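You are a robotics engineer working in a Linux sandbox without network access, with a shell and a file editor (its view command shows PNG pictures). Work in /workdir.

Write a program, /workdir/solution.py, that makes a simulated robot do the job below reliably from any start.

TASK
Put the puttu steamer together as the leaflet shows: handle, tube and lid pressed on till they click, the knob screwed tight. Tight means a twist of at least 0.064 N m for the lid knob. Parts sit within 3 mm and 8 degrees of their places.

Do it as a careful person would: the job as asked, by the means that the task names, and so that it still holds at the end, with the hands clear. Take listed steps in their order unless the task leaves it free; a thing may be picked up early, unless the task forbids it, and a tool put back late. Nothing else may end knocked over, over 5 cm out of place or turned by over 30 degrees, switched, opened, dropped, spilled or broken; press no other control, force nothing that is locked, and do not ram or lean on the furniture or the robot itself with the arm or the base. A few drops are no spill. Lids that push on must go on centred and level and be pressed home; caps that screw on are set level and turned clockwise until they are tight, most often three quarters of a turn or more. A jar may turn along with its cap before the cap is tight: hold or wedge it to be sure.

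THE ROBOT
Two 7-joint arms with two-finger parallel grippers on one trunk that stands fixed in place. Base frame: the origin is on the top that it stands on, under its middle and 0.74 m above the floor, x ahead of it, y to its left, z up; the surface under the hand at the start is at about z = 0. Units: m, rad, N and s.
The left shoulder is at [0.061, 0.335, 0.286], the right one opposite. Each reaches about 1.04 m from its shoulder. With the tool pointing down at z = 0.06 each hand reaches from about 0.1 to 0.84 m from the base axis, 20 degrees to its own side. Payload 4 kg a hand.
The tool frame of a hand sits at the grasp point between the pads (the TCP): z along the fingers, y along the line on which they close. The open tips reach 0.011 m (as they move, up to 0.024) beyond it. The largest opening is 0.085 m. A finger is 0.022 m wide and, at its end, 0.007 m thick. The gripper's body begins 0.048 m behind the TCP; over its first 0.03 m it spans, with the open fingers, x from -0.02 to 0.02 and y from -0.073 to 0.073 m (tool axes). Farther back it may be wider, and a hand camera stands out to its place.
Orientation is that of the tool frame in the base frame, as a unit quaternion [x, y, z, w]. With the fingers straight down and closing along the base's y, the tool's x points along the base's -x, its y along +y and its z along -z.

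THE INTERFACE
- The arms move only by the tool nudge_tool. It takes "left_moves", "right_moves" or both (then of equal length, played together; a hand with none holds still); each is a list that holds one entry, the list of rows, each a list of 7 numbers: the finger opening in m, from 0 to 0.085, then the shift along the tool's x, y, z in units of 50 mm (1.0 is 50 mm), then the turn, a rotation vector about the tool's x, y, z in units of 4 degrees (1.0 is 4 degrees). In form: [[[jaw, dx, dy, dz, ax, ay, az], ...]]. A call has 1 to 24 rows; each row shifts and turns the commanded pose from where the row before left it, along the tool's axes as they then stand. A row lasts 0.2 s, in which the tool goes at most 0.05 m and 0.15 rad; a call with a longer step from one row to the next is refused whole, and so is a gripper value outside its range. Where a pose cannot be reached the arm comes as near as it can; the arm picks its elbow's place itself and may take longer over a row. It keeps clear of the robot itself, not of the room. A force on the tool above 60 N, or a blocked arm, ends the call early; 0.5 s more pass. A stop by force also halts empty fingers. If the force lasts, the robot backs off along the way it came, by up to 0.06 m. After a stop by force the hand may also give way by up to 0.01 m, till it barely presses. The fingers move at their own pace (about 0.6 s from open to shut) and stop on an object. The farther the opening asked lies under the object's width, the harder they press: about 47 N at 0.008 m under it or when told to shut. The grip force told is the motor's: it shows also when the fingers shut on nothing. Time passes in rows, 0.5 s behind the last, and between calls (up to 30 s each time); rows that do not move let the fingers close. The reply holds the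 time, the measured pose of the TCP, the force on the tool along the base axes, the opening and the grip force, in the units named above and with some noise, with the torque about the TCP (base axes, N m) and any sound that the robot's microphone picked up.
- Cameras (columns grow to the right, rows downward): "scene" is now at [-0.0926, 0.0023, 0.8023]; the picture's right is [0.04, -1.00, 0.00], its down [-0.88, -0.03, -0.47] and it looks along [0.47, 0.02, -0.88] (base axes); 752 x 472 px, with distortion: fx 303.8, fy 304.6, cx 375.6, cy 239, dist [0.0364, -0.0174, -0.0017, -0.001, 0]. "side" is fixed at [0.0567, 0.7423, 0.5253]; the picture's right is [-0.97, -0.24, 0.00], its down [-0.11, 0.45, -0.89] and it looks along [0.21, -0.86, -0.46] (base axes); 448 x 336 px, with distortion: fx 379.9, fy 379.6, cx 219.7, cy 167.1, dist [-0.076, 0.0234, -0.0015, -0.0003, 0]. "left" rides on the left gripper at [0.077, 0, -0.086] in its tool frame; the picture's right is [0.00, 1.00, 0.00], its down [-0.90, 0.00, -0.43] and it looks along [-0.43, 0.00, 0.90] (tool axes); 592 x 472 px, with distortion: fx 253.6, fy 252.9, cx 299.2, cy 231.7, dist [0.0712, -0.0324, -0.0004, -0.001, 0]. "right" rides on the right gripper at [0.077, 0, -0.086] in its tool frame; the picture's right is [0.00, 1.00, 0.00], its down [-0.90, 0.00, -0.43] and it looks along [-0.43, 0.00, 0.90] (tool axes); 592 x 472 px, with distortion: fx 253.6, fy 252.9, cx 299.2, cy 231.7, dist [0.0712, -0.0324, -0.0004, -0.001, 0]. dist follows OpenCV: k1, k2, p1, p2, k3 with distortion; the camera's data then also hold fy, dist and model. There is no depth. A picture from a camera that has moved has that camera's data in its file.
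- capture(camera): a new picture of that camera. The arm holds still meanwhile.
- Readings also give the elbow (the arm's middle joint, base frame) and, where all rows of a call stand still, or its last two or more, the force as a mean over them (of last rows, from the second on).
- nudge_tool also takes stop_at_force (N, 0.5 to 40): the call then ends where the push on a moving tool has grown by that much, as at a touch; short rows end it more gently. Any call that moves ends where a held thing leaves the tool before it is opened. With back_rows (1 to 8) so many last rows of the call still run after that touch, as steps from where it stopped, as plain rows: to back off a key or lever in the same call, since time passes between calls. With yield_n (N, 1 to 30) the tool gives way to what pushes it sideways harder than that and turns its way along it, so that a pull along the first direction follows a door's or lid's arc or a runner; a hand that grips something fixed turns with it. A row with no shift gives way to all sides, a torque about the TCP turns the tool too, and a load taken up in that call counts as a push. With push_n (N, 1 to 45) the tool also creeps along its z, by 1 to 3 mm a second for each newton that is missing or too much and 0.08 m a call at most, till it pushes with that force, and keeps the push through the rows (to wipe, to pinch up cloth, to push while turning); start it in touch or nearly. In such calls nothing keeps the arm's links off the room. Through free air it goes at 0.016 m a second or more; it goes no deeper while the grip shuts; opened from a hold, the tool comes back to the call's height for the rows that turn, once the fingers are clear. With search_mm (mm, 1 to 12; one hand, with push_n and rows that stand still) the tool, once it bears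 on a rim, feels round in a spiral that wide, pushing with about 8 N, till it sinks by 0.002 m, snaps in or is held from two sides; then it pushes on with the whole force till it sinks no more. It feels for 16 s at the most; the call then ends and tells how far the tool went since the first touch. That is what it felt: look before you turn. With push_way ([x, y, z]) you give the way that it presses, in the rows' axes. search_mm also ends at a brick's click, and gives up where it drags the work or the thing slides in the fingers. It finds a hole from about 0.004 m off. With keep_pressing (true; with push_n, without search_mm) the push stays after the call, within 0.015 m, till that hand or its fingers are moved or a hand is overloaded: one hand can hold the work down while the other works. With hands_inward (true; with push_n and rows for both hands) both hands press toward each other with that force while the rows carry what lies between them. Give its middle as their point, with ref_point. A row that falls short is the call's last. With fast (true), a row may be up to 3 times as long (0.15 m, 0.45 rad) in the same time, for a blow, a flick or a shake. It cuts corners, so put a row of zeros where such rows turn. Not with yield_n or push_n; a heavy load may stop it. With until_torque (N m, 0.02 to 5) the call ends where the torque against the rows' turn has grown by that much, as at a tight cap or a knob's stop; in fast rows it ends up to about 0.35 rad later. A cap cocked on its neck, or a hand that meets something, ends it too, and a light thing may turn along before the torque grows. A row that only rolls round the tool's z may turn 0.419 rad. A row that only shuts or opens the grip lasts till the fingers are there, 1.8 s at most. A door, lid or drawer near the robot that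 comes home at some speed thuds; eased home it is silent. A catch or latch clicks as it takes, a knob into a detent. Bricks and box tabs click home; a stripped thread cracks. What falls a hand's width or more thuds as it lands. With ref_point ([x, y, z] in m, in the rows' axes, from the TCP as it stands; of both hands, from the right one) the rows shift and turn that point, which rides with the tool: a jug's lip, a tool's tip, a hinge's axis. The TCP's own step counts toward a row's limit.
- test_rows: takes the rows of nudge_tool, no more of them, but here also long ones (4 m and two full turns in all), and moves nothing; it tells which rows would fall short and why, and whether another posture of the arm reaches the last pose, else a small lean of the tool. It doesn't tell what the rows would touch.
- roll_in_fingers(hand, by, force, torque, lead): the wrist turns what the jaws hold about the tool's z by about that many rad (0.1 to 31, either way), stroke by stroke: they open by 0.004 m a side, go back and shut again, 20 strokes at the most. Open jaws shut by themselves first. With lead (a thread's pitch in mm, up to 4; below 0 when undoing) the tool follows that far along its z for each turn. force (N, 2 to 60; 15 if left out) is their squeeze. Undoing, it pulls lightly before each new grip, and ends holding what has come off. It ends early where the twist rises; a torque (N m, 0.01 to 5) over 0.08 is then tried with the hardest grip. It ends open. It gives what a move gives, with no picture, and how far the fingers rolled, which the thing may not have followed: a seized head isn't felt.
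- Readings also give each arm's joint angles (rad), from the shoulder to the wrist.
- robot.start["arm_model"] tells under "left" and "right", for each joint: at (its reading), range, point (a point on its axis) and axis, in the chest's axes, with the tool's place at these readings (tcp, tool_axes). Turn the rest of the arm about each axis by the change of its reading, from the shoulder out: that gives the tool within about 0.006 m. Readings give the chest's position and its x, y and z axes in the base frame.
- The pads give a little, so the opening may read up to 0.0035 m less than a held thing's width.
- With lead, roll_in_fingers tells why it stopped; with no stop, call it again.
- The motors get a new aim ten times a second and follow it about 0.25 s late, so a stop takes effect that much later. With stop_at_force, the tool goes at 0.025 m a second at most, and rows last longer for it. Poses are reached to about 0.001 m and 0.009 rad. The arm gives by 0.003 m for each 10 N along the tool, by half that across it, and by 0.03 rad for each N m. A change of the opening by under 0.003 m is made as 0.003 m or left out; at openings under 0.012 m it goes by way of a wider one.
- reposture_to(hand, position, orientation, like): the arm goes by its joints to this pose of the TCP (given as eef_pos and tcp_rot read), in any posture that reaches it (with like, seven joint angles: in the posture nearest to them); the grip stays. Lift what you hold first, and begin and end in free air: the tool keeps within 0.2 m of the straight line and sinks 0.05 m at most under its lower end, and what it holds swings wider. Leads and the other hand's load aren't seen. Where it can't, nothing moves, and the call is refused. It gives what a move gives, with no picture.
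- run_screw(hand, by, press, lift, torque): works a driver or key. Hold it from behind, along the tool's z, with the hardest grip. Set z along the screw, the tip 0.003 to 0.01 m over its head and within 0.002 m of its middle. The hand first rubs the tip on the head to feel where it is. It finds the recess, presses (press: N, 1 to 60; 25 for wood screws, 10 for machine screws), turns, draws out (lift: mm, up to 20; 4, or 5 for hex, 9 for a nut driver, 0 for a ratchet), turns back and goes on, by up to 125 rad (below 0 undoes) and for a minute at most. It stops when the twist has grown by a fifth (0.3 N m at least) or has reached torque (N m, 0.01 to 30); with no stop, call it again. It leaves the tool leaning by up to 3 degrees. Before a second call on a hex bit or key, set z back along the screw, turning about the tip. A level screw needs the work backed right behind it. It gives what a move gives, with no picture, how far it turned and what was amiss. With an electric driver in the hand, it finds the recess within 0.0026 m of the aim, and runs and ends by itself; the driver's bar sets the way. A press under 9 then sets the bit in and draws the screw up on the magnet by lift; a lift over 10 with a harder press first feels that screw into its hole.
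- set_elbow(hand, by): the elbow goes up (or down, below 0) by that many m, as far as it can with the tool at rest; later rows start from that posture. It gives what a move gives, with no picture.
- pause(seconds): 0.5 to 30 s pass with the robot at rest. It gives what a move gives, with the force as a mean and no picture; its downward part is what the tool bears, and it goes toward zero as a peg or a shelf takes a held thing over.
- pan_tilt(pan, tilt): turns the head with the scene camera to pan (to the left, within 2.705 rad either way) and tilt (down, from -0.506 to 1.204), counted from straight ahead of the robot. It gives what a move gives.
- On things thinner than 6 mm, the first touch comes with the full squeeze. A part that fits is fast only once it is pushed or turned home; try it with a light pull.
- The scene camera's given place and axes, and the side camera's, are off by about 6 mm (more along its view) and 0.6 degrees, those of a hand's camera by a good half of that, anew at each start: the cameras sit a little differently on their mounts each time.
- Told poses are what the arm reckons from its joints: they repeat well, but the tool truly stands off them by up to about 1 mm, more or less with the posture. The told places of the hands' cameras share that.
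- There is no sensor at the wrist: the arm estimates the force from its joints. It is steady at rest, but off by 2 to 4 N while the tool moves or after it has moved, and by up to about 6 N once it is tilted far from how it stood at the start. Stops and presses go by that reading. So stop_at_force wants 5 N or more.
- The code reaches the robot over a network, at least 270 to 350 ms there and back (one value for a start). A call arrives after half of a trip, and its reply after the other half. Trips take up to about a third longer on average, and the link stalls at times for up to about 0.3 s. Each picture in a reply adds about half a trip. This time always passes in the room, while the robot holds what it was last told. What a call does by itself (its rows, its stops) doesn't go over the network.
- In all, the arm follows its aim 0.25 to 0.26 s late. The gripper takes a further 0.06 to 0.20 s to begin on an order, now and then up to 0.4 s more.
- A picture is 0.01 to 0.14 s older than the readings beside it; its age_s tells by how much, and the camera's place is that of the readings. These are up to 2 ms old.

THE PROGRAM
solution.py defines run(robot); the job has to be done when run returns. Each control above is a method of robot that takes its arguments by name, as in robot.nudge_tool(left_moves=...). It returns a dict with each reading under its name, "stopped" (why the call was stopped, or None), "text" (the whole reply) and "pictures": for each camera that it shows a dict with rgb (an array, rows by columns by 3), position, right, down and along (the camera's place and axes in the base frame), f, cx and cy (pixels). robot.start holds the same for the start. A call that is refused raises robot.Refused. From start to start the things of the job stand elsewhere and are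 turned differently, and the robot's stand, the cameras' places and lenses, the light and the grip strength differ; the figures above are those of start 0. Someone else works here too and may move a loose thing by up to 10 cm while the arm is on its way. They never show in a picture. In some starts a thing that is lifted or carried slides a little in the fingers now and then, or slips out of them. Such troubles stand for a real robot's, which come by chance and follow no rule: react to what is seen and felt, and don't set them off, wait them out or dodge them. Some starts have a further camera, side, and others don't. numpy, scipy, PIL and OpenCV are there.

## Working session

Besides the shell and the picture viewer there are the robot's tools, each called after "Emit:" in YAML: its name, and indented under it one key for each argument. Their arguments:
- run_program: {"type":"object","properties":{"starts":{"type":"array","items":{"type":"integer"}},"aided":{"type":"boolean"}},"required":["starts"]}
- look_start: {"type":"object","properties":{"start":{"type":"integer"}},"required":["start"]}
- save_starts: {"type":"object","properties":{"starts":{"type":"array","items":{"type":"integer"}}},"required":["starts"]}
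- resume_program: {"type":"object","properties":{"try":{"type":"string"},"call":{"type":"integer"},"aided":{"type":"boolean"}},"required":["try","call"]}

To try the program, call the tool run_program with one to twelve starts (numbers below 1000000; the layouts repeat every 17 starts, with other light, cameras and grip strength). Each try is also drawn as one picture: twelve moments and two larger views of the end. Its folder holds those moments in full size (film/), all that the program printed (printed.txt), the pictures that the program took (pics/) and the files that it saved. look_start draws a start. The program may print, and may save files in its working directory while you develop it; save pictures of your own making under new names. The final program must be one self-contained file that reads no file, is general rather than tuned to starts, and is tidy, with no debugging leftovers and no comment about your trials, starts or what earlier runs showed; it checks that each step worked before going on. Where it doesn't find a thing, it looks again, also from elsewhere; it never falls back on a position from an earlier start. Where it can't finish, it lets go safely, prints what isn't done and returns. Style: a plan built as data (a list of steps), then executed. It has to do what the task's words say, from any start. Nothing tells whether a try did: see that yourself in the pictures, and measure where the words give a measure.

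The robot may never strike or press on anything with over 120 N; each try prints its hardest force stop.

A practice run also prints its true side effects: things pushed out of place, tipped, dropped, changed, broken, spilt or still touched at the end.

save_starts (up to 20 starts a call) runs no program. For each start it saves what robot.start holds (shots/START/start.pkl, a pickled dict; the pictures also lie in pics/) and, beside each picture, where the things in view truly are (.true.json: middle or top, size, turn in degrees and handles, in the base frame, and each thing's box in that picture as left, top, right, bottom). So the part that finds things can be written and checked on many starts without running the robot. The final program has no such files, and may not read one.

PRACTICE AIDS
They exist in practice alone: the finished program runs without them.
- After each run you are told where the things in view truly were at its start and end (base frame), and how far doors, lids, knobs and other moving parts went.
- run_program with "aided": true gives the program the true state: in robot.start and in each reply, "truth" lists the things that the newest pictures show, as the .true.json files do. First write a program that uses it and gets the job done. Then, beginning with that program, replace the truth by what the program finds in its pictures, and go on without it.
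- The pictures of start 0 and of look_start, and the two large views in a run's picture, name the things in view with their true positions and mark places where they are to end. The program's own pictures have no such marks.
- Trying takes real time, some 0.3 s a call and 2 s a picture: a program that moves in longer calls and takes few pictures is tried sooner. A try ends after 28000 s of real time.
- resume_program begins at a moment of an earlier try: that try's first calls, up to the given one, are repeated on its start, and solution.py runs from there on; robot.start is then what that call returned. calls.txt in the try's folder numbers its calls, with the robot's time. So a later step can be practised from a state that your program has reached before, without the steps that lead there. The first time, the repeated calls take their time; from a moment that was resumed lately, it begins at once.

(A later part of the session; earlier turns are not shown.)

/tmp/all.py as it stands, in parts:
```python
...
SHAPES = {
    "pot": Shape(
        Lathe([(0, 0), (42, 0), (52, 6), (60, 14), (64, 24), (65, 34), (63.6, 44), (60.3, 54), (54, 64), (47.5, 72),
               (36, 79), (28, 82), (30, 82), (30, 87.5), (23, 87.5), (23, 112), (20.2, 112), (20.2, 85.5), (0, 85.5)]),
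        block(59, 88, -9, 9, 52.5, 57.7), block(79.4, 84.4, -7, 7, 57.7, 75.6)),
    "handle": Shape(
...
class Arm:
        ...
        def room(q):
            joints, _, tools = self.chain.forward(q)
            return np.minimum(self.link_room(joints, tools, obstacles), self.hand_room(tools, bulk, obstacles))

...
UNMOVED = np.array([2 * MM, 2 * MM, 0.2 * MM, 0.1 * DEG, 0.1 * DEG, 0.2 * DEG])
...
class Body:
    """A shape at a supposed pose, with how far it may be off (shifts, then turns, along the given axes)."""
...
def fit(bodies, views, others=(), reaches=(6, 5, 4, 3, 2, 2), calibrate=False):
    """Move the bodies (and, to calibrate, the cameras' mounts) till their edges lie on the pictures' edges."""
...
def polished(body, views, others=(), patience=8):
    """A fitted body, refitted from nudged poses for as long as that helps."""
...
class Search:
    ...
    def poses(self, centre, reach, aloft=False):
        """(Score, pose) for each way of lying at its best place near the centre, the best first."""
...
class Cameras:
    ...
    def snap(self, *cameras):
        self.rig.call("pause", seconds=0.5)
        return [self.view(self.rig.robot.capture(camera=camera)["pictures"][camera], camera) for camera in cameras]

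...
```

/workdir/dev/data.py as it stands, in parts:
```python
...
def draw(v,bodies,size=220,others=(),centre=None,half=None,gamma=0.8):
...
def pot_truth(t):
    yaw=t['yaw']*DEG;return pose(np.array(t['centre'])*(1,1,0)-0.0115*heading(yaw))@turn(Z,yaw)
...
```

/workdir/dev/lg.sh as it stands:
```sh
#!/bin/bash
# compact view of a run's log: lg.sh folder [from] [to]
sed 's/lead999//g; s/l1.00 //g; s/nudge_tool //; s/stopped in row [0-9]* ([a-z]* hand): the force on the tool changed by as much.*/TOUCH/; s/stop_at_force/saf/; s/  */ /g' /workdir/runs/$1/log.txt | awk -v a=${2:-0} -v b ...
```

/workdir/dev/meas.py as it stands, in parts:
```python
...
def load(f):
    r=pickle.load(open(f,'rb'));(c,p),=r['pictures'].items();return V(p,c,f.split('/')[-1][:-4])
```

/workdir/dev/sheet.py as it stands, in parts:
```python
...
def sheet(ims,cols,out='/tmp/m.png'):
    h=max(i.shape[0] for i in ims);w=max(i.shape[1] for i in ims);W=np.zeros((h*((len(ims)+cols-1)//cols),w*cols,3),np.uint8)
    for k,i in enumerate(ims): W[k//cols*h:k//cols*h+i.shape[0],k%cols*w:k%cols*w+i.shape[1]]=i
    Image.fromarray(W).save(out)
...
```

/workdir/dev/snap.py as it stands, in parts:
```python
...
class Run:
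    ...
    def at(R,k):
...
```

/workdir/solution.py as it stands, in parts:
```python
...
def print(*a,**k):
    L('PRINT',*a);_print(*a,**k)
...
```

View /workdir/runs/028_start0/film.png

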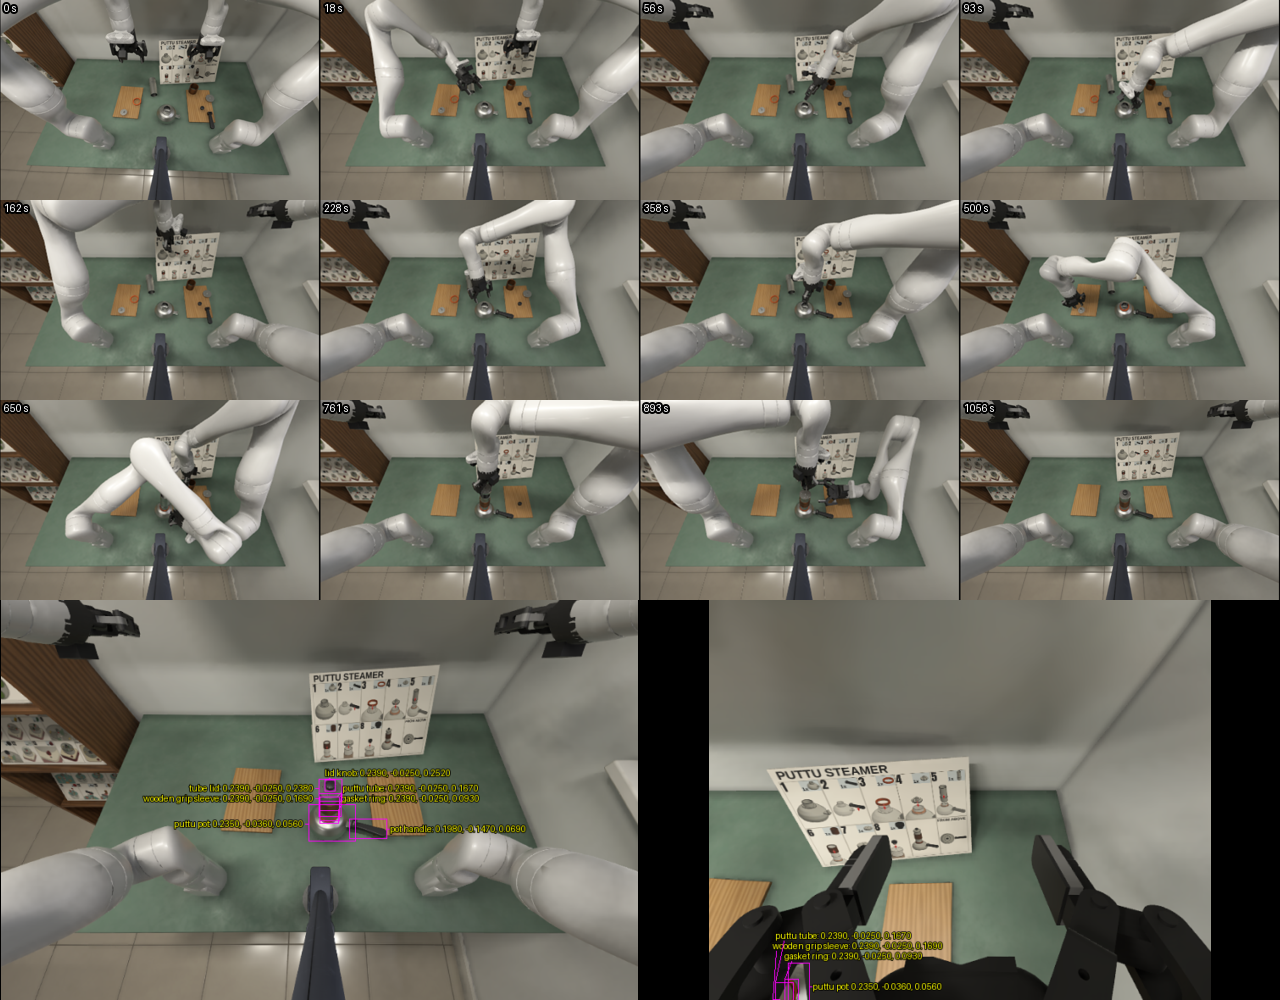

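```bash
cd /workdir && grep -n "=====" runs/028_start0/log.txt | cut -c1-90; W=175 dev/lg.sh 028_start0 475 560
```

```text
1:  0    0 ===== survey the table cpu0
7:  7    9 ===== keep the tube from rolling away cpu5
8:  7    9 ===== calibrate the cameras cpu5
223: 53  101 ===== make room for the handle cpu57
225: 53  101 ===== set the handle on its tab cpu57
253:101  210 ===== press the handle on till it clicks cpu64
274:147  294 ===== set the gasket on the neck cpu66
326:219  430 ===== push the gasket down onto its ledge cpu90
339:239  469 ===== lay the steam disc on the neck cpu93
364:283  545 ===== set the tube over the neck cpu102
392:335  631 ===== press the tube on till it clicks cpu106
393:335  631 ===== slide the sleeve onto the tube cpu106
423:384  714 ===== set the lid on the tube cpu111
466:461  827 ===== press the lid on till it clicks cpu119
467:461  827 ===== set the knob on its stud cpu119
493:511  910 ===== screw the knob tight cpu125
513:544 1048 ===== take the hands clear cpu127
479 862 confirm #108 knob cpu121
479 862 . knob s0.64 w0.62 ev204 @[ 293. -266.9 21.6] e[0. 0.1 0.6] tilt 1.0/0.0 3
481 866 > left {'saf': 9} z 45.7 F [-0.7 0.8 -1.6] w 45.6 {}
482 868 held left w25.6/26.0 lean0 tilt1 off [-0.3 -0.2 -0.3]
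491 887 REFUSED reposture_to it found no way there; nothing moved
493 890 REFUSED reposture_to it found no way there; nothing moved
497 894 gauge #109 left cpu123
497 894 . knob s0.46 w0.39 ev79 @[237.9 -23.7 302.2] e[-0.1 0.3 1.2] tilt 0.2/1.0 | pot s0.48 w0.43 ev491 @[220.5 -82.5 124.3] e[ 0.1 -0.1] yaw+0.1 2
497 894 engage left cpu123
501 898 gauge #110 left cpu123
501 898 . knob s0.48 w0.46 ev64 @[238.9 -25.5 265.9] e[-0.1 -0.5 0.9] tilt 0.5/1.0 | pot s0.49 w0.45 ev541 @[220.8 -82.1 124.4] e[0.5 0.2] yaw+0.1 2
503 903 > left {'saf': 5} z 280.0 F [ 1.1 -0.3 1. ] w 25.6 {'stopped': "TOUCH
506 904 gauge #111 left cpu124
506 904 . knob s0.39 w0.36 ev34 @[238.9 -25. 255.5] e[-0.1 0. 0.5] tilt 0.3/0.0 | pot s0.50 w0.46 ev558 @[220.9 -81. 124.4] e[0.6 0.4] yaw+0.1 2
506 904 . knob s0.40 w0.37 ev36 @[238.9 -25. 255.5] e[-0.1 0. 0.5] tilt 0.5/0.0 | pot s0.50 w0.45 ev558 @[220.9 -81. 124.4] e[0.6 0.5] yaw+0.1 2
511 910 inspect knob cpu125
511 910 examine #112 knob cpu125
511 910 . pot s0.48 w0.42 ev491 @[220.8 -80.9 124.4] e[ 0.6 -0.4] yaw+0.1 2
511 910 . pot s0.51 w0.46 ev529 @[220.8 -80.9 124.4] e[ 0.6 -0.4] yaw+0.1 | knob s0.49 w0.48 ev83 @[238.9 -24.6 255.1] e[-0.1 0.4 0.1] tilt 0.9/0.0 2
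511 910 . pot s0.51 w0.46 ev528 @[220.8 -81. 124.4] e[ 0.6 -0.5] yaw+0.1 | knob s0.43 w0.42 ev62 @[239.1 -24.6 255.9] e[0.1 0.4 0.9] tilt 3.4/0.0 2
511 910 . pot s0.50 w0.45 ev528 @[220.8 -80.9 124.4] e[ 0.6 -0.4] yaw+0.1 | knob s0.28 w0.26 ev-9 @[238.9 -24.4 257.7] e[-0.1 0.6 2.7] tilt 10.4/0.0 2
511 910 = True [ 0. 0. 243.3]
511 910 ===== screw the knob tight cpu125
518 925 confirm #113 pot cpu126
518 925 . pot s0.37 w0.37 ev209 @[220.9 -81.5 133.6] e[ 0.7 -1.3] yaw-0.0 1
520 930 > right {'saf': 9} z 122.8 F [ 2.1 -0.7 -2. ] w 79.2 {}
521 931 held right w51.7/52.0 lean70 tilt70 off [0.4 0.2 0.2]
526 936 confirm #114 pot cpu126
526 936 . pot s0.54 w0.54 ev307 @[220.4 -81.4 133.6] e[ 0.3 -1.1] yaw+0.0 1
528 940 > left {'saf': 9} z 279.0 F [-0.7 -0.1 -0.4] w 46.3 {}
529 941 held left w25.6/26.0 lean0 tilt0 off [-0.1 -0.1 -0.1]
530 1006 > roll_in_fingers left {'by': 20} z 277.1 F [-1.7 0.1 -0.9] w 38.4 {'fingers rolled': 16.581, 'strokes': 6}
530 1006 PRINT {'stopped': None, 'time_s': 1005.7, 'fingers rolled': 16.581, 'strokes': 6, 'pictures': {}}
531 1023 > roll_in_fingers left {'by': 20} z 276.9 F [-1.1 -0.9 -0.4] w 25.6 {'stopped': 'it has come off its thread and is still held', 'fingers rolled': 3.142, 'strokes': 2}
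531 1023 PRINT {'stopped': 'it has come off its thread and is still held', 'time_s': 1022.6, 'fingers rolled': 3.142, 'strokes': 2, 'pictures': {}}
535 1032 inspect knob cpu126
544 1048 examine #115 knob cpu126
544 1048 . pot s0.51 w0.50 ev703 @[220.3 -81.3 124.4] e[0.5 0.3] yaw-0.2 2
544 1048 . pot s0.54 w0.53 ev752 @[220.3 -81.3 124.4] e[0.5 0.2] yaw-0.2 | knob s0.65 w0.65 ev150 @[238.7 -24.7 252.9] e[-0.3 0.3 0.9] tilt 0.4/0.0 2
544 1048 . pot s0.54 w0.53 ev754 @[220.3 -81.3 124.4] e[0.5 0.2] yaw-0.2 | knob s0.65 w0.65 ev155 @[238.7 -24.7 252.9] e[-0.3 0.3 0.9] tilt 0.4/0.0 2
544 1048 . pot s0.53 w0.52 ev735 @[220.3 -81.3 124.4] e[0.5 0.3] yaw-0.2 | knob s0.22 w0.21 ev-35 @[238.8 -25. 259.8] e[-0.2 -0. 7.8] tilt 4.9/0.0 2
544 1048 = True [ 0. 0. 239.5]
544 1048 ===== take the hands clear cpu127
547 1056 PRINT The steamer is put together.
```

```bash
cd /workdir && python - <<'EOF'
import pickle
d=pickle.load(open('runs/028_start0/spy.pkl','rb'))
for n,name,k,r in d['replies']:
    if n in (529,530,531,532):
        print(n,name,{a:b for a,b in k.items() if 'moves' not in a});print('   ',' ; '.join(l for l in r['text'].split('\n') if not any(w in l for w in('joint','elbow','chest','head','truth','puttu','lid ','board','gasket','steam','pot ','sleeve')))[:900])
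EOF
grep -l roll_in runs/*/solution.py | tr '\n' ' '
```

```text
529 nudge_tool {}
    time_s: 941.4 ; left_eef_pos: [0.2386, -0.0243, 0.2794] ; left_tcp_rot: [0.914, -0.406, -0.001, 0.0] ; left_ft_force: [-0.6, -0.9, 0.3] ; left_mean force: [-0.67, -0.52, 0.0] ; left_torque: [0.03, -0.24, 0.17] ; left_gripper_width: 0.0256 ; left_finger_force: 46.6 ; right_eef_pos: [0.2456, -0.0323, 0.1229] ; right_tcp_rot: [0.749, -0.334, -0.522, -0.234] ; right_ft_force: [2.5, -1.4, -2.0] ; right_mean force: [2.36, -1.16, -1.59] ; right_torque: [0.41, 0.35, 0.44] ; right_gripper_width: 0.0517 ; right_finger_force: 46.2
530 roll_in_fingers {'hand': 'left', 'by': 20, 'force': 15, 'torque': 0.1, 'lead': 1.0}
    time_s: 1005.7 ; left_eef_pos: [0.2386, -0.0245, 0.2771] ; left_tcp_rot: [0.755, 0.655, 0.0, 0.006] ; left_ft_force: [-1.7, 0.1, -0.9] ; left_mean force: [-1.6, 0.07, -0.88] ; left_torque: [0.05, -0.24, 0.05] ; left_gripper_width: 0.0384 ; left_finger_force: 0.1 ; right_eef_pos: [0.2457, -0.0323, 0.1229] ; right_tcp_rot: [0.749, -0.334, -0.522, -0.234] ; right_ft_force: [1.3, -2.6, -2.1] ; right_mean force: [0.98, -2.65, -2.39] ; right_torque: [0.33, 0.36, 0.11] ; right_gripper_width: 0.0517 ; right_finger_force: 46.3 ; fingers rolled: 16.581 ; strokes: 6
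531 roll_in_fingers {'hand': 'left', 'by': 20, 'force': 15, 'torque': 0.1, 'lead': 1.0}
    time_s: 1022.6 ; left_eef_pos: [0.2387, -0.0241, 0.2769] ; left_tcp_rot: [0.755, 0.655, -0.003, 0.005] ; left_ft_force: [-1.1, -0.9, -0.4] ; left_torque: [0.05, -0.11, 0.25] ; left_gripper_width: 0.0256 ; left_finger_force: 46.1 ; right_eef_pos: [0.2456, -0.0323, 0.123] ; right_tcp_rot: [0.749, -0.335, -0.522, -0.234] ; right_ft_force: [0.5, -1.3, -2.9] ; right_torque: [0.51, 0.49, 0.12] ; right_gripper_width: 0.0517 ; right_finger_force: 46.6 ; fingers rolled: 3.142 ; strokes: 2 ; stopped: it has come off its thread and is still held
532 nudge_tool {}
    time_s: 1023.9 ; left_eef_pos: [0.2388, -0.0243, 0.2768] ; left_tcp_rot: [0.754, 0.657, 0.001, 0.007] ; left_ft_force: [-0.5, 0.3, -1.2] ; left_mean force: [-0.7, 0.23, -0.96] ; left_torque: [-0.13, -0.22, 0.2] ; left_gripper_width: 0.0463 ; left_finger_force: 0.1 ; right_eef_pos: [0.2457, -0.0323, 0.123] ; right_tcp_rot: [0.748, -0.334, -0.523, -0.234] ; right_ft_force: [2.1, -1.0, -2.8] ; right_mean force: [1.81, -0.9, -3.05] ; right_torque: [0.54, 0.41, 0.28] ; right_gripper_width: 0.0517 ; right_finger_force: 46.2
2-- shots/0..16 = all 17 layouts (save_starts). dev/mont.py = montage tool. runs/NNN_startK = tries.
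3:- Leaflet order: handle (down on upright tab of pot bracket), gasket round neck onto ledge, disc (stem up) on neck, tube (bead low) over neck, sleeve onto bead, lid, knob.
4-- Robot = 2 Kinova Gen3 on table at (0.06,+-0.33), Robotiq 2F85. Wall on right (elbow hit it in start 0), wall ahead. Joint4 limit: wrist must be >=0.25 m from shoulder.
5-- nudge_tool returns no pictures; capture returns only pictures (no readings). Rows that fall short end the call with stopped=None.
6-- src/*.py are concatenated into solution.py (a_head poses, b_solids, d_kin Chain IK). dev/meas.py = dev View loader.
--
--
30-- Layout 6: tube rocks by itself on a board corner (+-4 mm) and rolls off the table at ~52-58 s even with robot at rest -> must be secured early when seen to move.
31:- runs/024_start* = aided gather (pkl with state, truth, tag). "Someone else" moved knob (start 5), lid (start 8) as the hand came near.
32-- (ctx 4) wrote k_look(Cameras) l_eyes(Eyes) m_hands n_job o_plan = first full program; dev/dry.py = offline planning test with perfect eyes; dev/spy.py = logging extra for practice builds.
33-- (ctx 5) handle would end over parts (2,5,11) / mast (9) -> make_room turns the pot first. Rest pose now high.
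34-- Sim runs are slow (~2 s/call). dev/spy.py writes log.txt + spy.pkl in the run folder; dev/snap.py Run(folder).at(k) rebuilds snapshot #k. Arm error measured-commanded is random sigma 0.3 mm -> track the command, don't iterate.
runs/020_start0/solution.py runs/021_start0/solution.py runs/026_start0/solution.py runs/027_start0/solution.py runs/027_start3/solution.py runs/028_start0/solution.py runs/028_start2/solution.py 
```

```bash
cd /workdir && W=170 dev/lg.sh 028_start0 147 215 | head -48
```

```text
147 294 examine #32 handle cpu65
147 294 . pot s0.40 w0.36 ev276 @[235.6 -37.5 56.4] e[ 0.5 -0.6] yaw+0.4 2
147 294 . pot s0.44 w0.41 ev342 @[235.4 -37.3 56.3] e[ 0.4 -0.4] yaw+0.4 | handle s0.42 w0.37 ev157 @[ 198.7 -149.2 69.1] e[-0.3 -0.2 0.1] tilt 2.9/0.0 2
147 294 . pot s0.44 w0.41 ev339 @[235.4 -37.3 56.3] e[ 0.4 -0.4] yaw+0.3 | handle s0.41 w0.37 ev147 @[ 199.8 -149.5 70.6] e[ 0.8 -0.5 1.6] tilt 8.6/0.0 2
147 294 . pot s0.43 w0.39 ev315 @[235.6 -37.5 56.3] e[ 0.5 -0.6] yaw+0.4 | handle s0.16 w0.06 ev-225 @[ 200.6 -150.3 81.8] e[ 1.6 -1.3 12.8] tilt 9.6/0.0 2
147 294 . pot s0.42 w0.38 ev297 @[235.6 -37.5 56.3] e[ 0.5 -0.5] yaw+0.4 | handle s0.21 w0.21 ev-138 @[ 200.2 -148.5 88.5] e[ 1.2 0.5 19.5] tilt 0.9/0.0 2
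147 294 = True [82. 0. 58.]
147 294 ===== set the gasket on the neck cpu66
147 294 locate ring cpu66
151 302 meas #33 ring 1 -> ring s0.71 w0.71 l0.46 ev214 @[333.2 179.6 14.2] e[-0.8 -0.4 -0.8] tilt 2.5/0.0
154 306 meas #34 ring 2 -> ring s0.68 w0.67 l0.59 ev386 @[333.4 179.6 14.3] e[-0.6 -0.4 -0.7] tilt 179.4/0.0
154 306 meas #35 sleeve 2 -> sleeve s0.26 w0.22 l0.14 ev-56 @[338.4 183.6 37.7] e[-96.6 401.6 -1.3] tilt 13.0/0.0
154 306 meas #36 tube 2 -> tube s0.57 w0.54 ev309 lead224 @[453.7 72.8 27.2] e[ 0.7 -0.2 -0.8] tilt 91.9/91.0
154 306 meas #37 disc 2 -> disc s0.58 w0.38 l0.69 ev129 lead43 @[247.5 257.8 22. ] e[-1.5 0.8 -1. ] tilt 1.0/0.0
154 306 !! TROUBLE no hand can get at the ring
154 306 PRINT set the gasket on the neck: no hand can get at the ring
154 306 recover cpu71
154 306 locate pot cpu71
157 314 meas #39 pot 1 -> pot s0.56 w0.56 l0.48 ev383 lead221 @[220.2 -83.1 56. ] e[ 0.1 -0.5] yaw-0.1
161 322 meas #40 pot 2 -> pot s0.55 w0.54 ev735 @[220.5 -83.2 56. ] e[ 0.2 -0.5] yaw+0.2
161 322 locate ring cpu75
164 328 meas #41 ring 1 -> ring s0.83 w0.83 l0.49 ev250 @[333.4 179.5 13.8] e[-0.6 -0.5 -1.2] tilt 1.2/0.0
169 339 meas #42 ring 2 -> ring s0.72 w0.63 l0.59 ev412 @[333.6 179.6 14.2] e[-0.4 -0.4 -0.8] tilt 179.3/0.0
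169 339 meas #43 sleeve 2 -> sleeve s0.27 w0.26 l0.17 ev-30 @[340.6 182.8 35.9] e[-94.4 400.8 -3.1] tilt 14.5/0.0
169 339 meas #44 tube 2 -> tube s0.58 w0.52 l0.66 ev350 lead244 @[453.8 73.2 27.5] e[ 0.8 0.2 -0.5] tilt 91.4/91.0
169 339 meas #45 disc 2 -> disc s0.49 w0.45 ev77 lead34 @[248.3 257.8 23. ] e[-0.7 0.8 -0. ] tilt 0.9/0.0
169 339 !! TROUBLE no hand can get at the ring
169 339 PRINT set the gasket on the neck: no hand can get at the ring
169 339 recover cpu79
169 339 locate pot cpu79
172 348 meas #47 pot 1 -> pot s0.53 w0.53 l0.48 ev356 @[220.4 -82.8 56. ] e[ 0.3 -0.2] yaw-0.1
177 359 meas #48 pot 2 -> pot s0.56 w0.53 l0.57 ev803 lead434 @[220.5 -82.6 56. ] e[0.1 0.1] yaw+0.2
177 359 locate ring cpu84
181 369 meas #49 ring 1 -> ring s0.70 w0.70 l0.46 ev199 @[333. 180.1 13.7] e[-1. 0.1 -1.3] tilt 3.1/0.0
184 373 meas #50 ring 2 -> ring s0.67 w0.65 l0.59 ev369 @[333.3 179.9 14.3] e[-0.7 -0.1 -0.7] tilt 0.3/0.0
184 373 meas #51 sleeve 2 -> sleeve s0.24 w0.13 l0.14 ev-61 @[330. 185.7 32.9] e[-105. 403.7 -6.1] tilt 13.2/0.0
184 373 meas #52 tube 2 -> tube s0.56 w0.52 ev298 lead216 @[453.5 72.8 26.9] e[ 0.5 -0.2 -1.1] tilt 92.0/91.0
184 373 meas #53 disc 2 -> disc s0.60 w0.44 l0.69 ev134 lead63 @[247.8 258. 22.9] e[-1.2 1. -0.1] tilt 0.3/0.0
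191 390 confirm #55 ring cpu89
191 390 . ring s0.68 w0.63 ev618 @[333.5 179.7 15. ] e[-0.5 -0.3 -0. ] tilt 0.5/0.0 3
193 394 > right {'saf': 9} z 37.2 F [ 0. -0.5 -0.3] w 25.2 {}
194 395 held right w7.6/7.0 lean0 tilt1 off [ 0.5 0.2 -0.2]
205 416 gauge #56 right cpu89
205 416 . ring s0.51 w0.41 ev191 @[239.9 -25.9 160.1] e[-1.1 0.1 0.1] tilt 0.5/0.0 | pot s0.46 w0.42 ev421 @[219.7 -82.8 56. ] e[-0.8 -0.1] yaw+0.3 2
205 416 engage right cpu89
209 420 gauge #57 right cpu89
209 420 . ring s0.54 w0.54 ev258 @[237.9 -26.1 122. ] e[-1.1 -0.1 0. ] tilt 0.1/1.0 | pot s0.42 w0.40 ev285 @[219.9 -83.1 56.1] e[-0.7 -0.4] yaw+0.4 2
211 424 > right {'saf': 5} z 137.4 F [ 1.8 -0.7 2.3] w 7.6 {}
```

```bash
cd /workdir && W=165 dev/lg.sh 028_start0 405 462 | grep -v "meas\|^[0-9]* [0-9]* \. pot" | head -44; for r in 020 021; do echo $r; grep -i "knob\|lid\|roll" runs/${r}_start0/printed.txt | cut -c1-230 | tail -14; done
```

```text
413 770 gauge #96 right cpu118
413 770 . lid s0.55 w0.34 ev190 @[239.6 -25.7 290.8] e[0.6 0.3 0.8] tilt 0.4/0.0 | pot s0.50 w0.48 ev492 @[220.8 -82.5 119.1] e[0.2 0.3] yaw+0.3 2
413 770 engage right cpu118
417 774 gauge #97 right cpu118
417 774 . lid s0.51 w0.51 ev200 @[239.3 -25.6 252.8] e[ 0.3 0.4 -0.2] tilt 0.6/0.0 | pot s0.51 w0.47 ev453 @[220.9 -82.4 119.1] e[0.2 0.3] yaw+0.3 2
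419 779 > right {'saf': 5} z 258.1 F [ 0.9 -0.8 -0.4] w 58.4 {'stopped': "TOUCH
422 780 gauge #98 right cpu118
422 780 . lid s0.56 w0.48 ev235 @[239.6 -25.4 246.1] e[-0.4 -0.4 0.1] tilt 3.3/3.0 | pot s0.53 w0.49 ev458 @[220.9 -82.5 119.1] e[0.2 0.1] yaw+0.3 2
423 782 engage right cpu118
427 784 gauge #99 right cpu118
427 784 . lid s0.49 w0.49 ev177 @[239. -25.5 254.1] e[-0. -0.5 0.1] tilt 0.3/1.0 | pot s0.52 w0.52 ev483 @[221. -82.5 119.1] e[0.3 0. ] yaw+0.3 2
429 789 > right {'saf': 5} z 259.5 F [ 0.9 -1.4 0.9] w 58.4 {'stopped': "TOUCH
432 790 gauge #100 right cpu118
432 790 . lid s0.51 w0.50 ev193 @[239.3 -25.4 247.5] e[ 0.3 -0.4 0.5] tilt 0.1/0.0 | pot s0.53 w0.49 ev454 @[220.9 -82.3 119.2] e[0.2 0.1] yaw+0.3 2
438 799 confirm #101 pot cpu118
440 803 > left {'saf': 9} z 122.6 F [1.3 0.7 1.7] w 80.8 {}
441 805 held left w51.7/52.0 lean70 tilt70 off [ 0.4 -0.3 -0.3]
441 805 engage right cpu118
445 807 gauge #102 right cpu118
445 807 . lid s0.49 w0.49 ev111 @[239.2 -25.3 254.7] e[ 0.2 -0.3 1.7] tilt 1.3/0.0 | pot s0.43 w0.33 ev204 @[220.8 -82.5 119.2] e[ 0.1 -0.1] yaw+0.3 2
447 812 > right {'saf': 5} z 253.5 F [ 0.7 -0.9 -0.8] w 58.4 {}
450 813 gauge #103 right cpu119
450 813 . lid s0.51 w0.51 ev128 @[239.2 -25.4 242.6] e[0.2 0.6 1.6] tilt 0.8/2.0 | pot s0.40 w0.32 ev173 @[220.9 -82.4 119.2] e[ 0.2 -0. ] yaw+0.3 2
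453 819 > right {'saf': 6} z 252.0 F [ 1. -1.6 0.7] w 58.4 {'stopped': "TOUCH
454 821 > right {'push_n': 12} z 250.0 F [-0.8 -4.9 10.8] w 58.4 {'heard': 'snap'}
461 827 inspect lid cpu119
461 827 examine #104 lid cpu119
461 827 = True [ 0. 0. 227.]
461 827 ===== press the lid on till it clicks cpu119
461 827 ===== set the knob on its stud cpu119
461 827 locate knob cpu119
020
   TRUE tube lid [0.238, -0.025, 0.238] 35.0 0 [0.227, 0.249]
   TRUE tube lid [0.237, -0.027, 0.238] 35.0 0 [0.227, 0.248]
   TRUE lid knob [0.238, -0.027, 0.279] -103.0 0 [0.268, 0.29]
   TRUE lid knob [0.238, -0.026, 0.259] -103.0 0 [0.248, 0.27]
237 r roll p [237.2 -26.  284.9]  F [1.9, -1.9, -0.5] M [0.35, 0.22, 0.11] w 0.0384 0.0  {'fingers rolled': 3.002, 'strokes': 2}
[(' pot', -109.0, 0.0), ('tube', -97.0, 0.097), (' lid', 35.0, 0.227), ('knob', 85.0, 0.244)]
262 r roll p [237.1 -26.  284.5]  F [0.7, -0.9, 0.2] M [0.18, 0.08, 0.1] w 0.0384 0.1  {'fingers rolled': 3.002, 'strokes': 3}
[(' pot', -111.0, 0.0), ('tube', -100.0, 0.097), (' lid', 33.0, 0.227), ('knob', -87.0, 0.243)]
287 r roll p [237.4 -26.2 284.1]  F [1.5, -0.8, 0.0] M [0.14, 0.24, 0.0] w 0.0384 0.2  {'fingers rolled': 3.002, 'strokes': 3}
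[(' pot', -114.0, 0.0), ('tube', -103.0, 0.097), (' lid', 30.0, 0.227), ('knob', 101.0, 0.243)]
313 r roll p [237.1 -26.5 283.6]  F [0.8, -0.7, -0.3] M [0.16, 0.07, 0.03] w 0.0384 0.1  {'fingers rolled': 3.002, 'strokes': 3}
[(' pot', -118.0, 0.0), ('tube', -107.0, 0.097), (' lid', 26.0, 0.227), ('knob', -72.0, 0.242)]
339 r roll p [236.7 -26.5 283.6]  F [1.3, -0.8, -0.8] M [0.15, 0.21, 0.09] w 0.0384 0.0  {'fingers rolled': 3.002, 'strokes': 3}
[(' pot', -121.0, 0.0), ('tube', -110.0, 0.097), (' lid', 23.0, 0.227), ('knob', 116.0, 0.242)]
021
[(' pot', -108.0, 0.0), (' lid', 35.0, 0.227), ('knob', -100.0, 0.247)]
[(' pot', -108.0, 0.0), (' lid', 35.0, 0.227), ('knob', -102.0, 0.244)]
268 r roll p [237.1 -29.7 280.4]  F [-0.1, -1.0, -0.1] M [0.14, 0.0, 0.06] w 0.0384 0.1  {'fingers rolled': 15.708, 'strokes': 6}
[(' pot', -116.0, 0.0), (' lid', 28.0, 0.227), ('knob', 79.0, 0.242)]
328 r roll p [235.4 -31.8 279.7]  F [1.0, -1.3, 0.7] M [0.23, 0.17, -0.05] w 0.0384 0.0  {'fingers rolled': 12.008, 'strokes': 5}
[(' pot', 97.0, 0.0), (' lid', -119.0, 0.227), ('knob', 112.0, 0.24)]
356 r roll p [235.  -32.3 279.6]  F [0.4, -0.7, -0.7] M [0.22, 0.08, 0.11] w 0.0384 0.1  {'fingers rolled': 3.002, 'strokes': 3}
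[(' pot', -74.0, 0.0), (' lid', 69.0, 0.227), ('knob', -60.0, 0.24)]
380 r roll p [235.5 -32.8 279.6]  F [0.2, -1.9, -0.1] M [0.35, -0.06, 0.03] w 0.0384 0.1  {'fingers rolled': 3.002, 'strokes': 3}
[(' pot', 116.0, 0.0), (' lid', -100.0, 0.227), ('knob', 129.0, 0.24)]
406 r roll p [235.3 -32.4 279.4]  F [1.6, -0.1, -0.5] M [0.13, 0.13, 0.06] w 0.0384 0.1  {'fingers rolled': 3.002, 'strokes': 3}
[(' pot', -51.0, 0.0), (' lid', 92.0, 0.227), ('knob', -42.0, 0.24)]
424 r roll p [233.9 -29.7 279.7]  F [1.5, -0.6, 0.1] M [0.13, 0.18, -0.06] w 0.0384 0.0  {'fingers rolled': 3.002, 'strokes': 2}
[(' pot', 139.0, 0.0), (' lid', -78.0, 0.227), ('knob', 146.0, 0.24)]
```

```bash
cd /workdir && grep "=====\|TROUBLE\|turn \|REFUSED" runs/028_start2/log.txt | cut -c1-130; n=$(grep "===== set the tube" runs/028_start2/log.txt | awk '{print $1}'); W=160 dev/lg.sh 028_start2 $n $((n+85)) | grep -v "meas \|gauge #" | head -50
```

```text
  0    0 ===== survey the table cpu1
  7    9 ===== keep the tube from rolling away cpu5
  7    9 ===== calibrate the cameras cpu5
 51  103 ===== make room for the handle cpu60
 51  103 turn 35
 70  165 turn 0
 70  165 ===== set the handle on its tab cpu66
115  248 ===== press the handle on till it clicks cpu77
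156  322 ===== set the gasket on the neck cpu79
199  396 ===== push the gasket down onto its ledge cpu85
219  438 ===== lay the steam disc on the neck cpu87
293  551 ===== set the tube over the neck cpu97
357  655  !! TROUBLE the left arm stopped: stopped in row 4 (left hand): it sank and bears again, or is held from two sides; the c
415  750  !! TROUBLE the left arm stopped: stopped in row 4 (left hand): it sank and bears again, or is held from two sides; the c
472  844  !! TROUBLE the left arm stopped: stopped in row 4 (left hand): it sank and bears again, or is held from two sides; the c
474  846 ===== take the hands clear cpu114
474  846   !! TROUBLE the hands cannot meet to pass the tube
293 551 inspect disc cpu97
293 551 examine #65 disc cpu97
293 551 . pot s0.46 w0.41 ev456 @[ 277.3 -132.9 57. ] e[ 0.2 -0.5] yaw-0.4 2
293 551 . pot s0.49 w0.41 ev501 @[ 277.3 -132.9 57. ] e[ 0.2 -0.5] yaw-0.4 | disc s0.67 w0.67 ev126 @[ 226.5 -101.3 119. ] e[ 0.5 -0.3 1. ] tilt 1.5/0.0 2
293 551 . pot s0.49 w0.41 ev501 @[ 277.3 -132.9 57. ] e[ 0.2 -0.5] yaw-0.4 | disc s0.66 w0.66 ev123 @[ 226.5 -101.2 118.9] e[ 0.5 -0.2 0.9] tilt 1.0/0.0 2
293 551 = True [ 0. 0. 105.3]
293 551 ===== set the tube over the neck cpu97
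293 551 locate tube cpu97
305 574 confirm #69 tube cpu100
305 574 . tube s0.55 w0.53 ev734 @[328.7 223.1 34.7] e[-0.3 0.1 -0.3] tilt 97.2/97.0 3
307 578 > left {'saf': 9} z 38.6 F [ 0. 0.3 -0.7] w 85.2 {}
308 580 held left w51.6/52.0 lean90 tilt22 off [-0.2 0.1 0. ]
321 607 . tube s0.50 w0.49 ev367 @[ 227.5 -102. 228.6] e[-0.5 0. 0.6] tilt 0.5/1.0 | pot s0.37 w0.37 ev109 @[ 279.8 -132.9 66. ] e[ 2.7 -0.4] yaw-0.5 2
321 607 engage left cpu100
325 610 . tube s0.50 w0.47 ev409 @[ 228.5 -101.8 191.1] e[-0.5 1.2 0.1] tilt 0.1/0.0 | pot s0.35 w0.35 ev82 @[ 280.1 -132.9 66. ] e[ 2.9 -0.4] yaw-0.5 2
327 615 > left {'saf': 5} z 215.4 F [ 1. -0.1 -3.3] w 51.6 {'stopped': "TOUCH
330 616 . tube s0.53 w0.53 ev458 @[ 229.2 -101.9 184.8] e[0.2 1.1 0.8] tilt 0.1/0.0 | pot s0.36 w0.36 ev78 @[ 280.2 -133. 66.1] e[ 3. -0.4] yaw-0.5 2
331 618 engage left cpu101
335 621 . tube s0.51 w0.50 ev426 @[ 230. -102.1 191.4] e[0. 0.9 0.4] tilt 0.2/0.0 | pot s0.35 w0.35 ev71 @[ 280.4 -133.1 66.1] e[ 3.2 -0.6] yaw-0.5 2
337 625 > left {'saf': 5} z 215.4 F [-1.4 -0.1 -2.6] w 51.6 {'stopped': "TOUCH
340 626 . tube s0.51 w0.49 ev433 @[ 230.1 -102.4 184.7] e[0.1 0.6 0.7] tilt 0.1/0.0 | pot s0.37 w0.37 ev99 @[ 280.2 -133. 66.1] e[ 3. -0.5] yaw-0.4 2
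347 637 confirm #75 pot cpu101
347 637 . pot s0.44 w0.44 ev159 @[ 278.3 -133.7 66.2] e[ 1. -1.2] yaw-0.4 1
349 641 > right {'saf': 9} z 83.8 F [ 0.9 -0.8 0.8] w 43.9 {}
350 642 held right w24.5/21.0 lean0 tilt1 off [0.5 0.1 0.2]
350 642 engage left cpu101
354 645 . tube s0.50 w0.50 ev272 @[ 227.8 -102.9 191.6] e[-0.2 1.1 0.6] tilt 0.2/0.0 | pot s0.39 w0.39 ev67 @[ 276.9 -133. 66.2] e[-0.3 -0.5] yaw-0.4 2
356 650 > left {'saf': 5} z 215.5 F [-0.2 0. -2.5] w 51.6 {'stopped': "TOUCH
357 655 > left {'push_n': 9, 'search_mm': 3} z 199.5 F [-0.3 -1.2 -3.2] w 51.6 {'stopped': 'stopped in row 4 (left hand): it sank and bears again, or is held fr
357 655 !! TROUBLE the left arm stopped: stopped in row 4 (left hand): it sank and bears again, or is held from two sides; the commanded pose is now the measure
359 657 PRINT set the tube over the neck: the left arm stopped: stopped in row 4 (left hand): it sank and bears again, or is held from two sides; the commanded 
359 657 recover cpu101
360 659 locate pot cpu101
378 700 . tube s0.49 w0.45 ev351 @[ 225.9 -101.6 227.3] e[-0.1 0.4 0.3] tilt 0.7/1.0 | pot s0.40 w0.40 ev202 @[ 279.1 -133. 65.2] e[ 2.1 -0.8] yaw-0.5 2
378 700 engage left cpu107
```

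```bash
cd /workdir && export OMP_NUM_THREADS=1 OPENBLAS_NUM_THREADS=1; python - <<'EOF'
exec(open('/workdir/dev/snap.py').read())
R=Run('028_start2');ims=[]
for k in (70,71):
    j,s,args=R.at(k);arm,views=args;room=j.room
    T=pot_truth(s['truth']['pot']);o=[(SHAPES['tube'],arm.held)]
    for tag,T0 in (('prior',room.poses['pot']),('truth',T)):
        b=Body(room.steamer,T0,UNMOVED);print(k,tag,(T0[:2,3]-T[:2,3])*1e3,end=' ');fit([b],views,o);print('->',(b.T[:2,3]-T[:2,3])*1e3,f'{b.support:.2f} {b.evidence:.0f}',end=' ')
        b=Body(room.steamer,T0,UNMOVED);fit([b],views,o,(2,2,2));print('| narrow',(b.T[:2,3]-T[:2,3])*1e3,f'{b.support:.2f} {b.evidence:.0f}',end=' ')
        p=polished(b,views,o);print('| pol',(p.T[:2,3]-T[:2,3])*1e3,f'{p.support:.2f} {p.evidence:.0f}')
    for v in views: ims.append(draw(v,[Body(room.steamer,T),Body(SHAPES['tube'],arm.held)],480,others=o))
sheet(ims,2,'/tmp/s.png')
EOF
```

```text
70 prior [ 0.2  -0.45] -> [ 1.84 -0.49] 0.37 120 | narrow [ 1.77 -0.47] 0.37 122 | pol [ 1.86 -0.5 ] 0.37 123
70 truth [0. 0.] -> [ 0.9  -0.51] 0.36 94 | narrow [ 1.07 -0.59] 0.36 94 | pol [ 1.07 -0.59] 0.36 94
71 prior [ 2.69 -0.37] -> [ 2.53 -0.74] 0.35 82 | narrow [ 2.43 -0.68] 0.35 84 | pol [ 2.52 -0.75] 0.35 85
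71 truth [0. 0.] -> [ 1.1  -0.73] 0.34 65 | narrow [ 0.95 -0.56] 0.34 63 | pol [ 1.14 -0.68] 0.34 66
```

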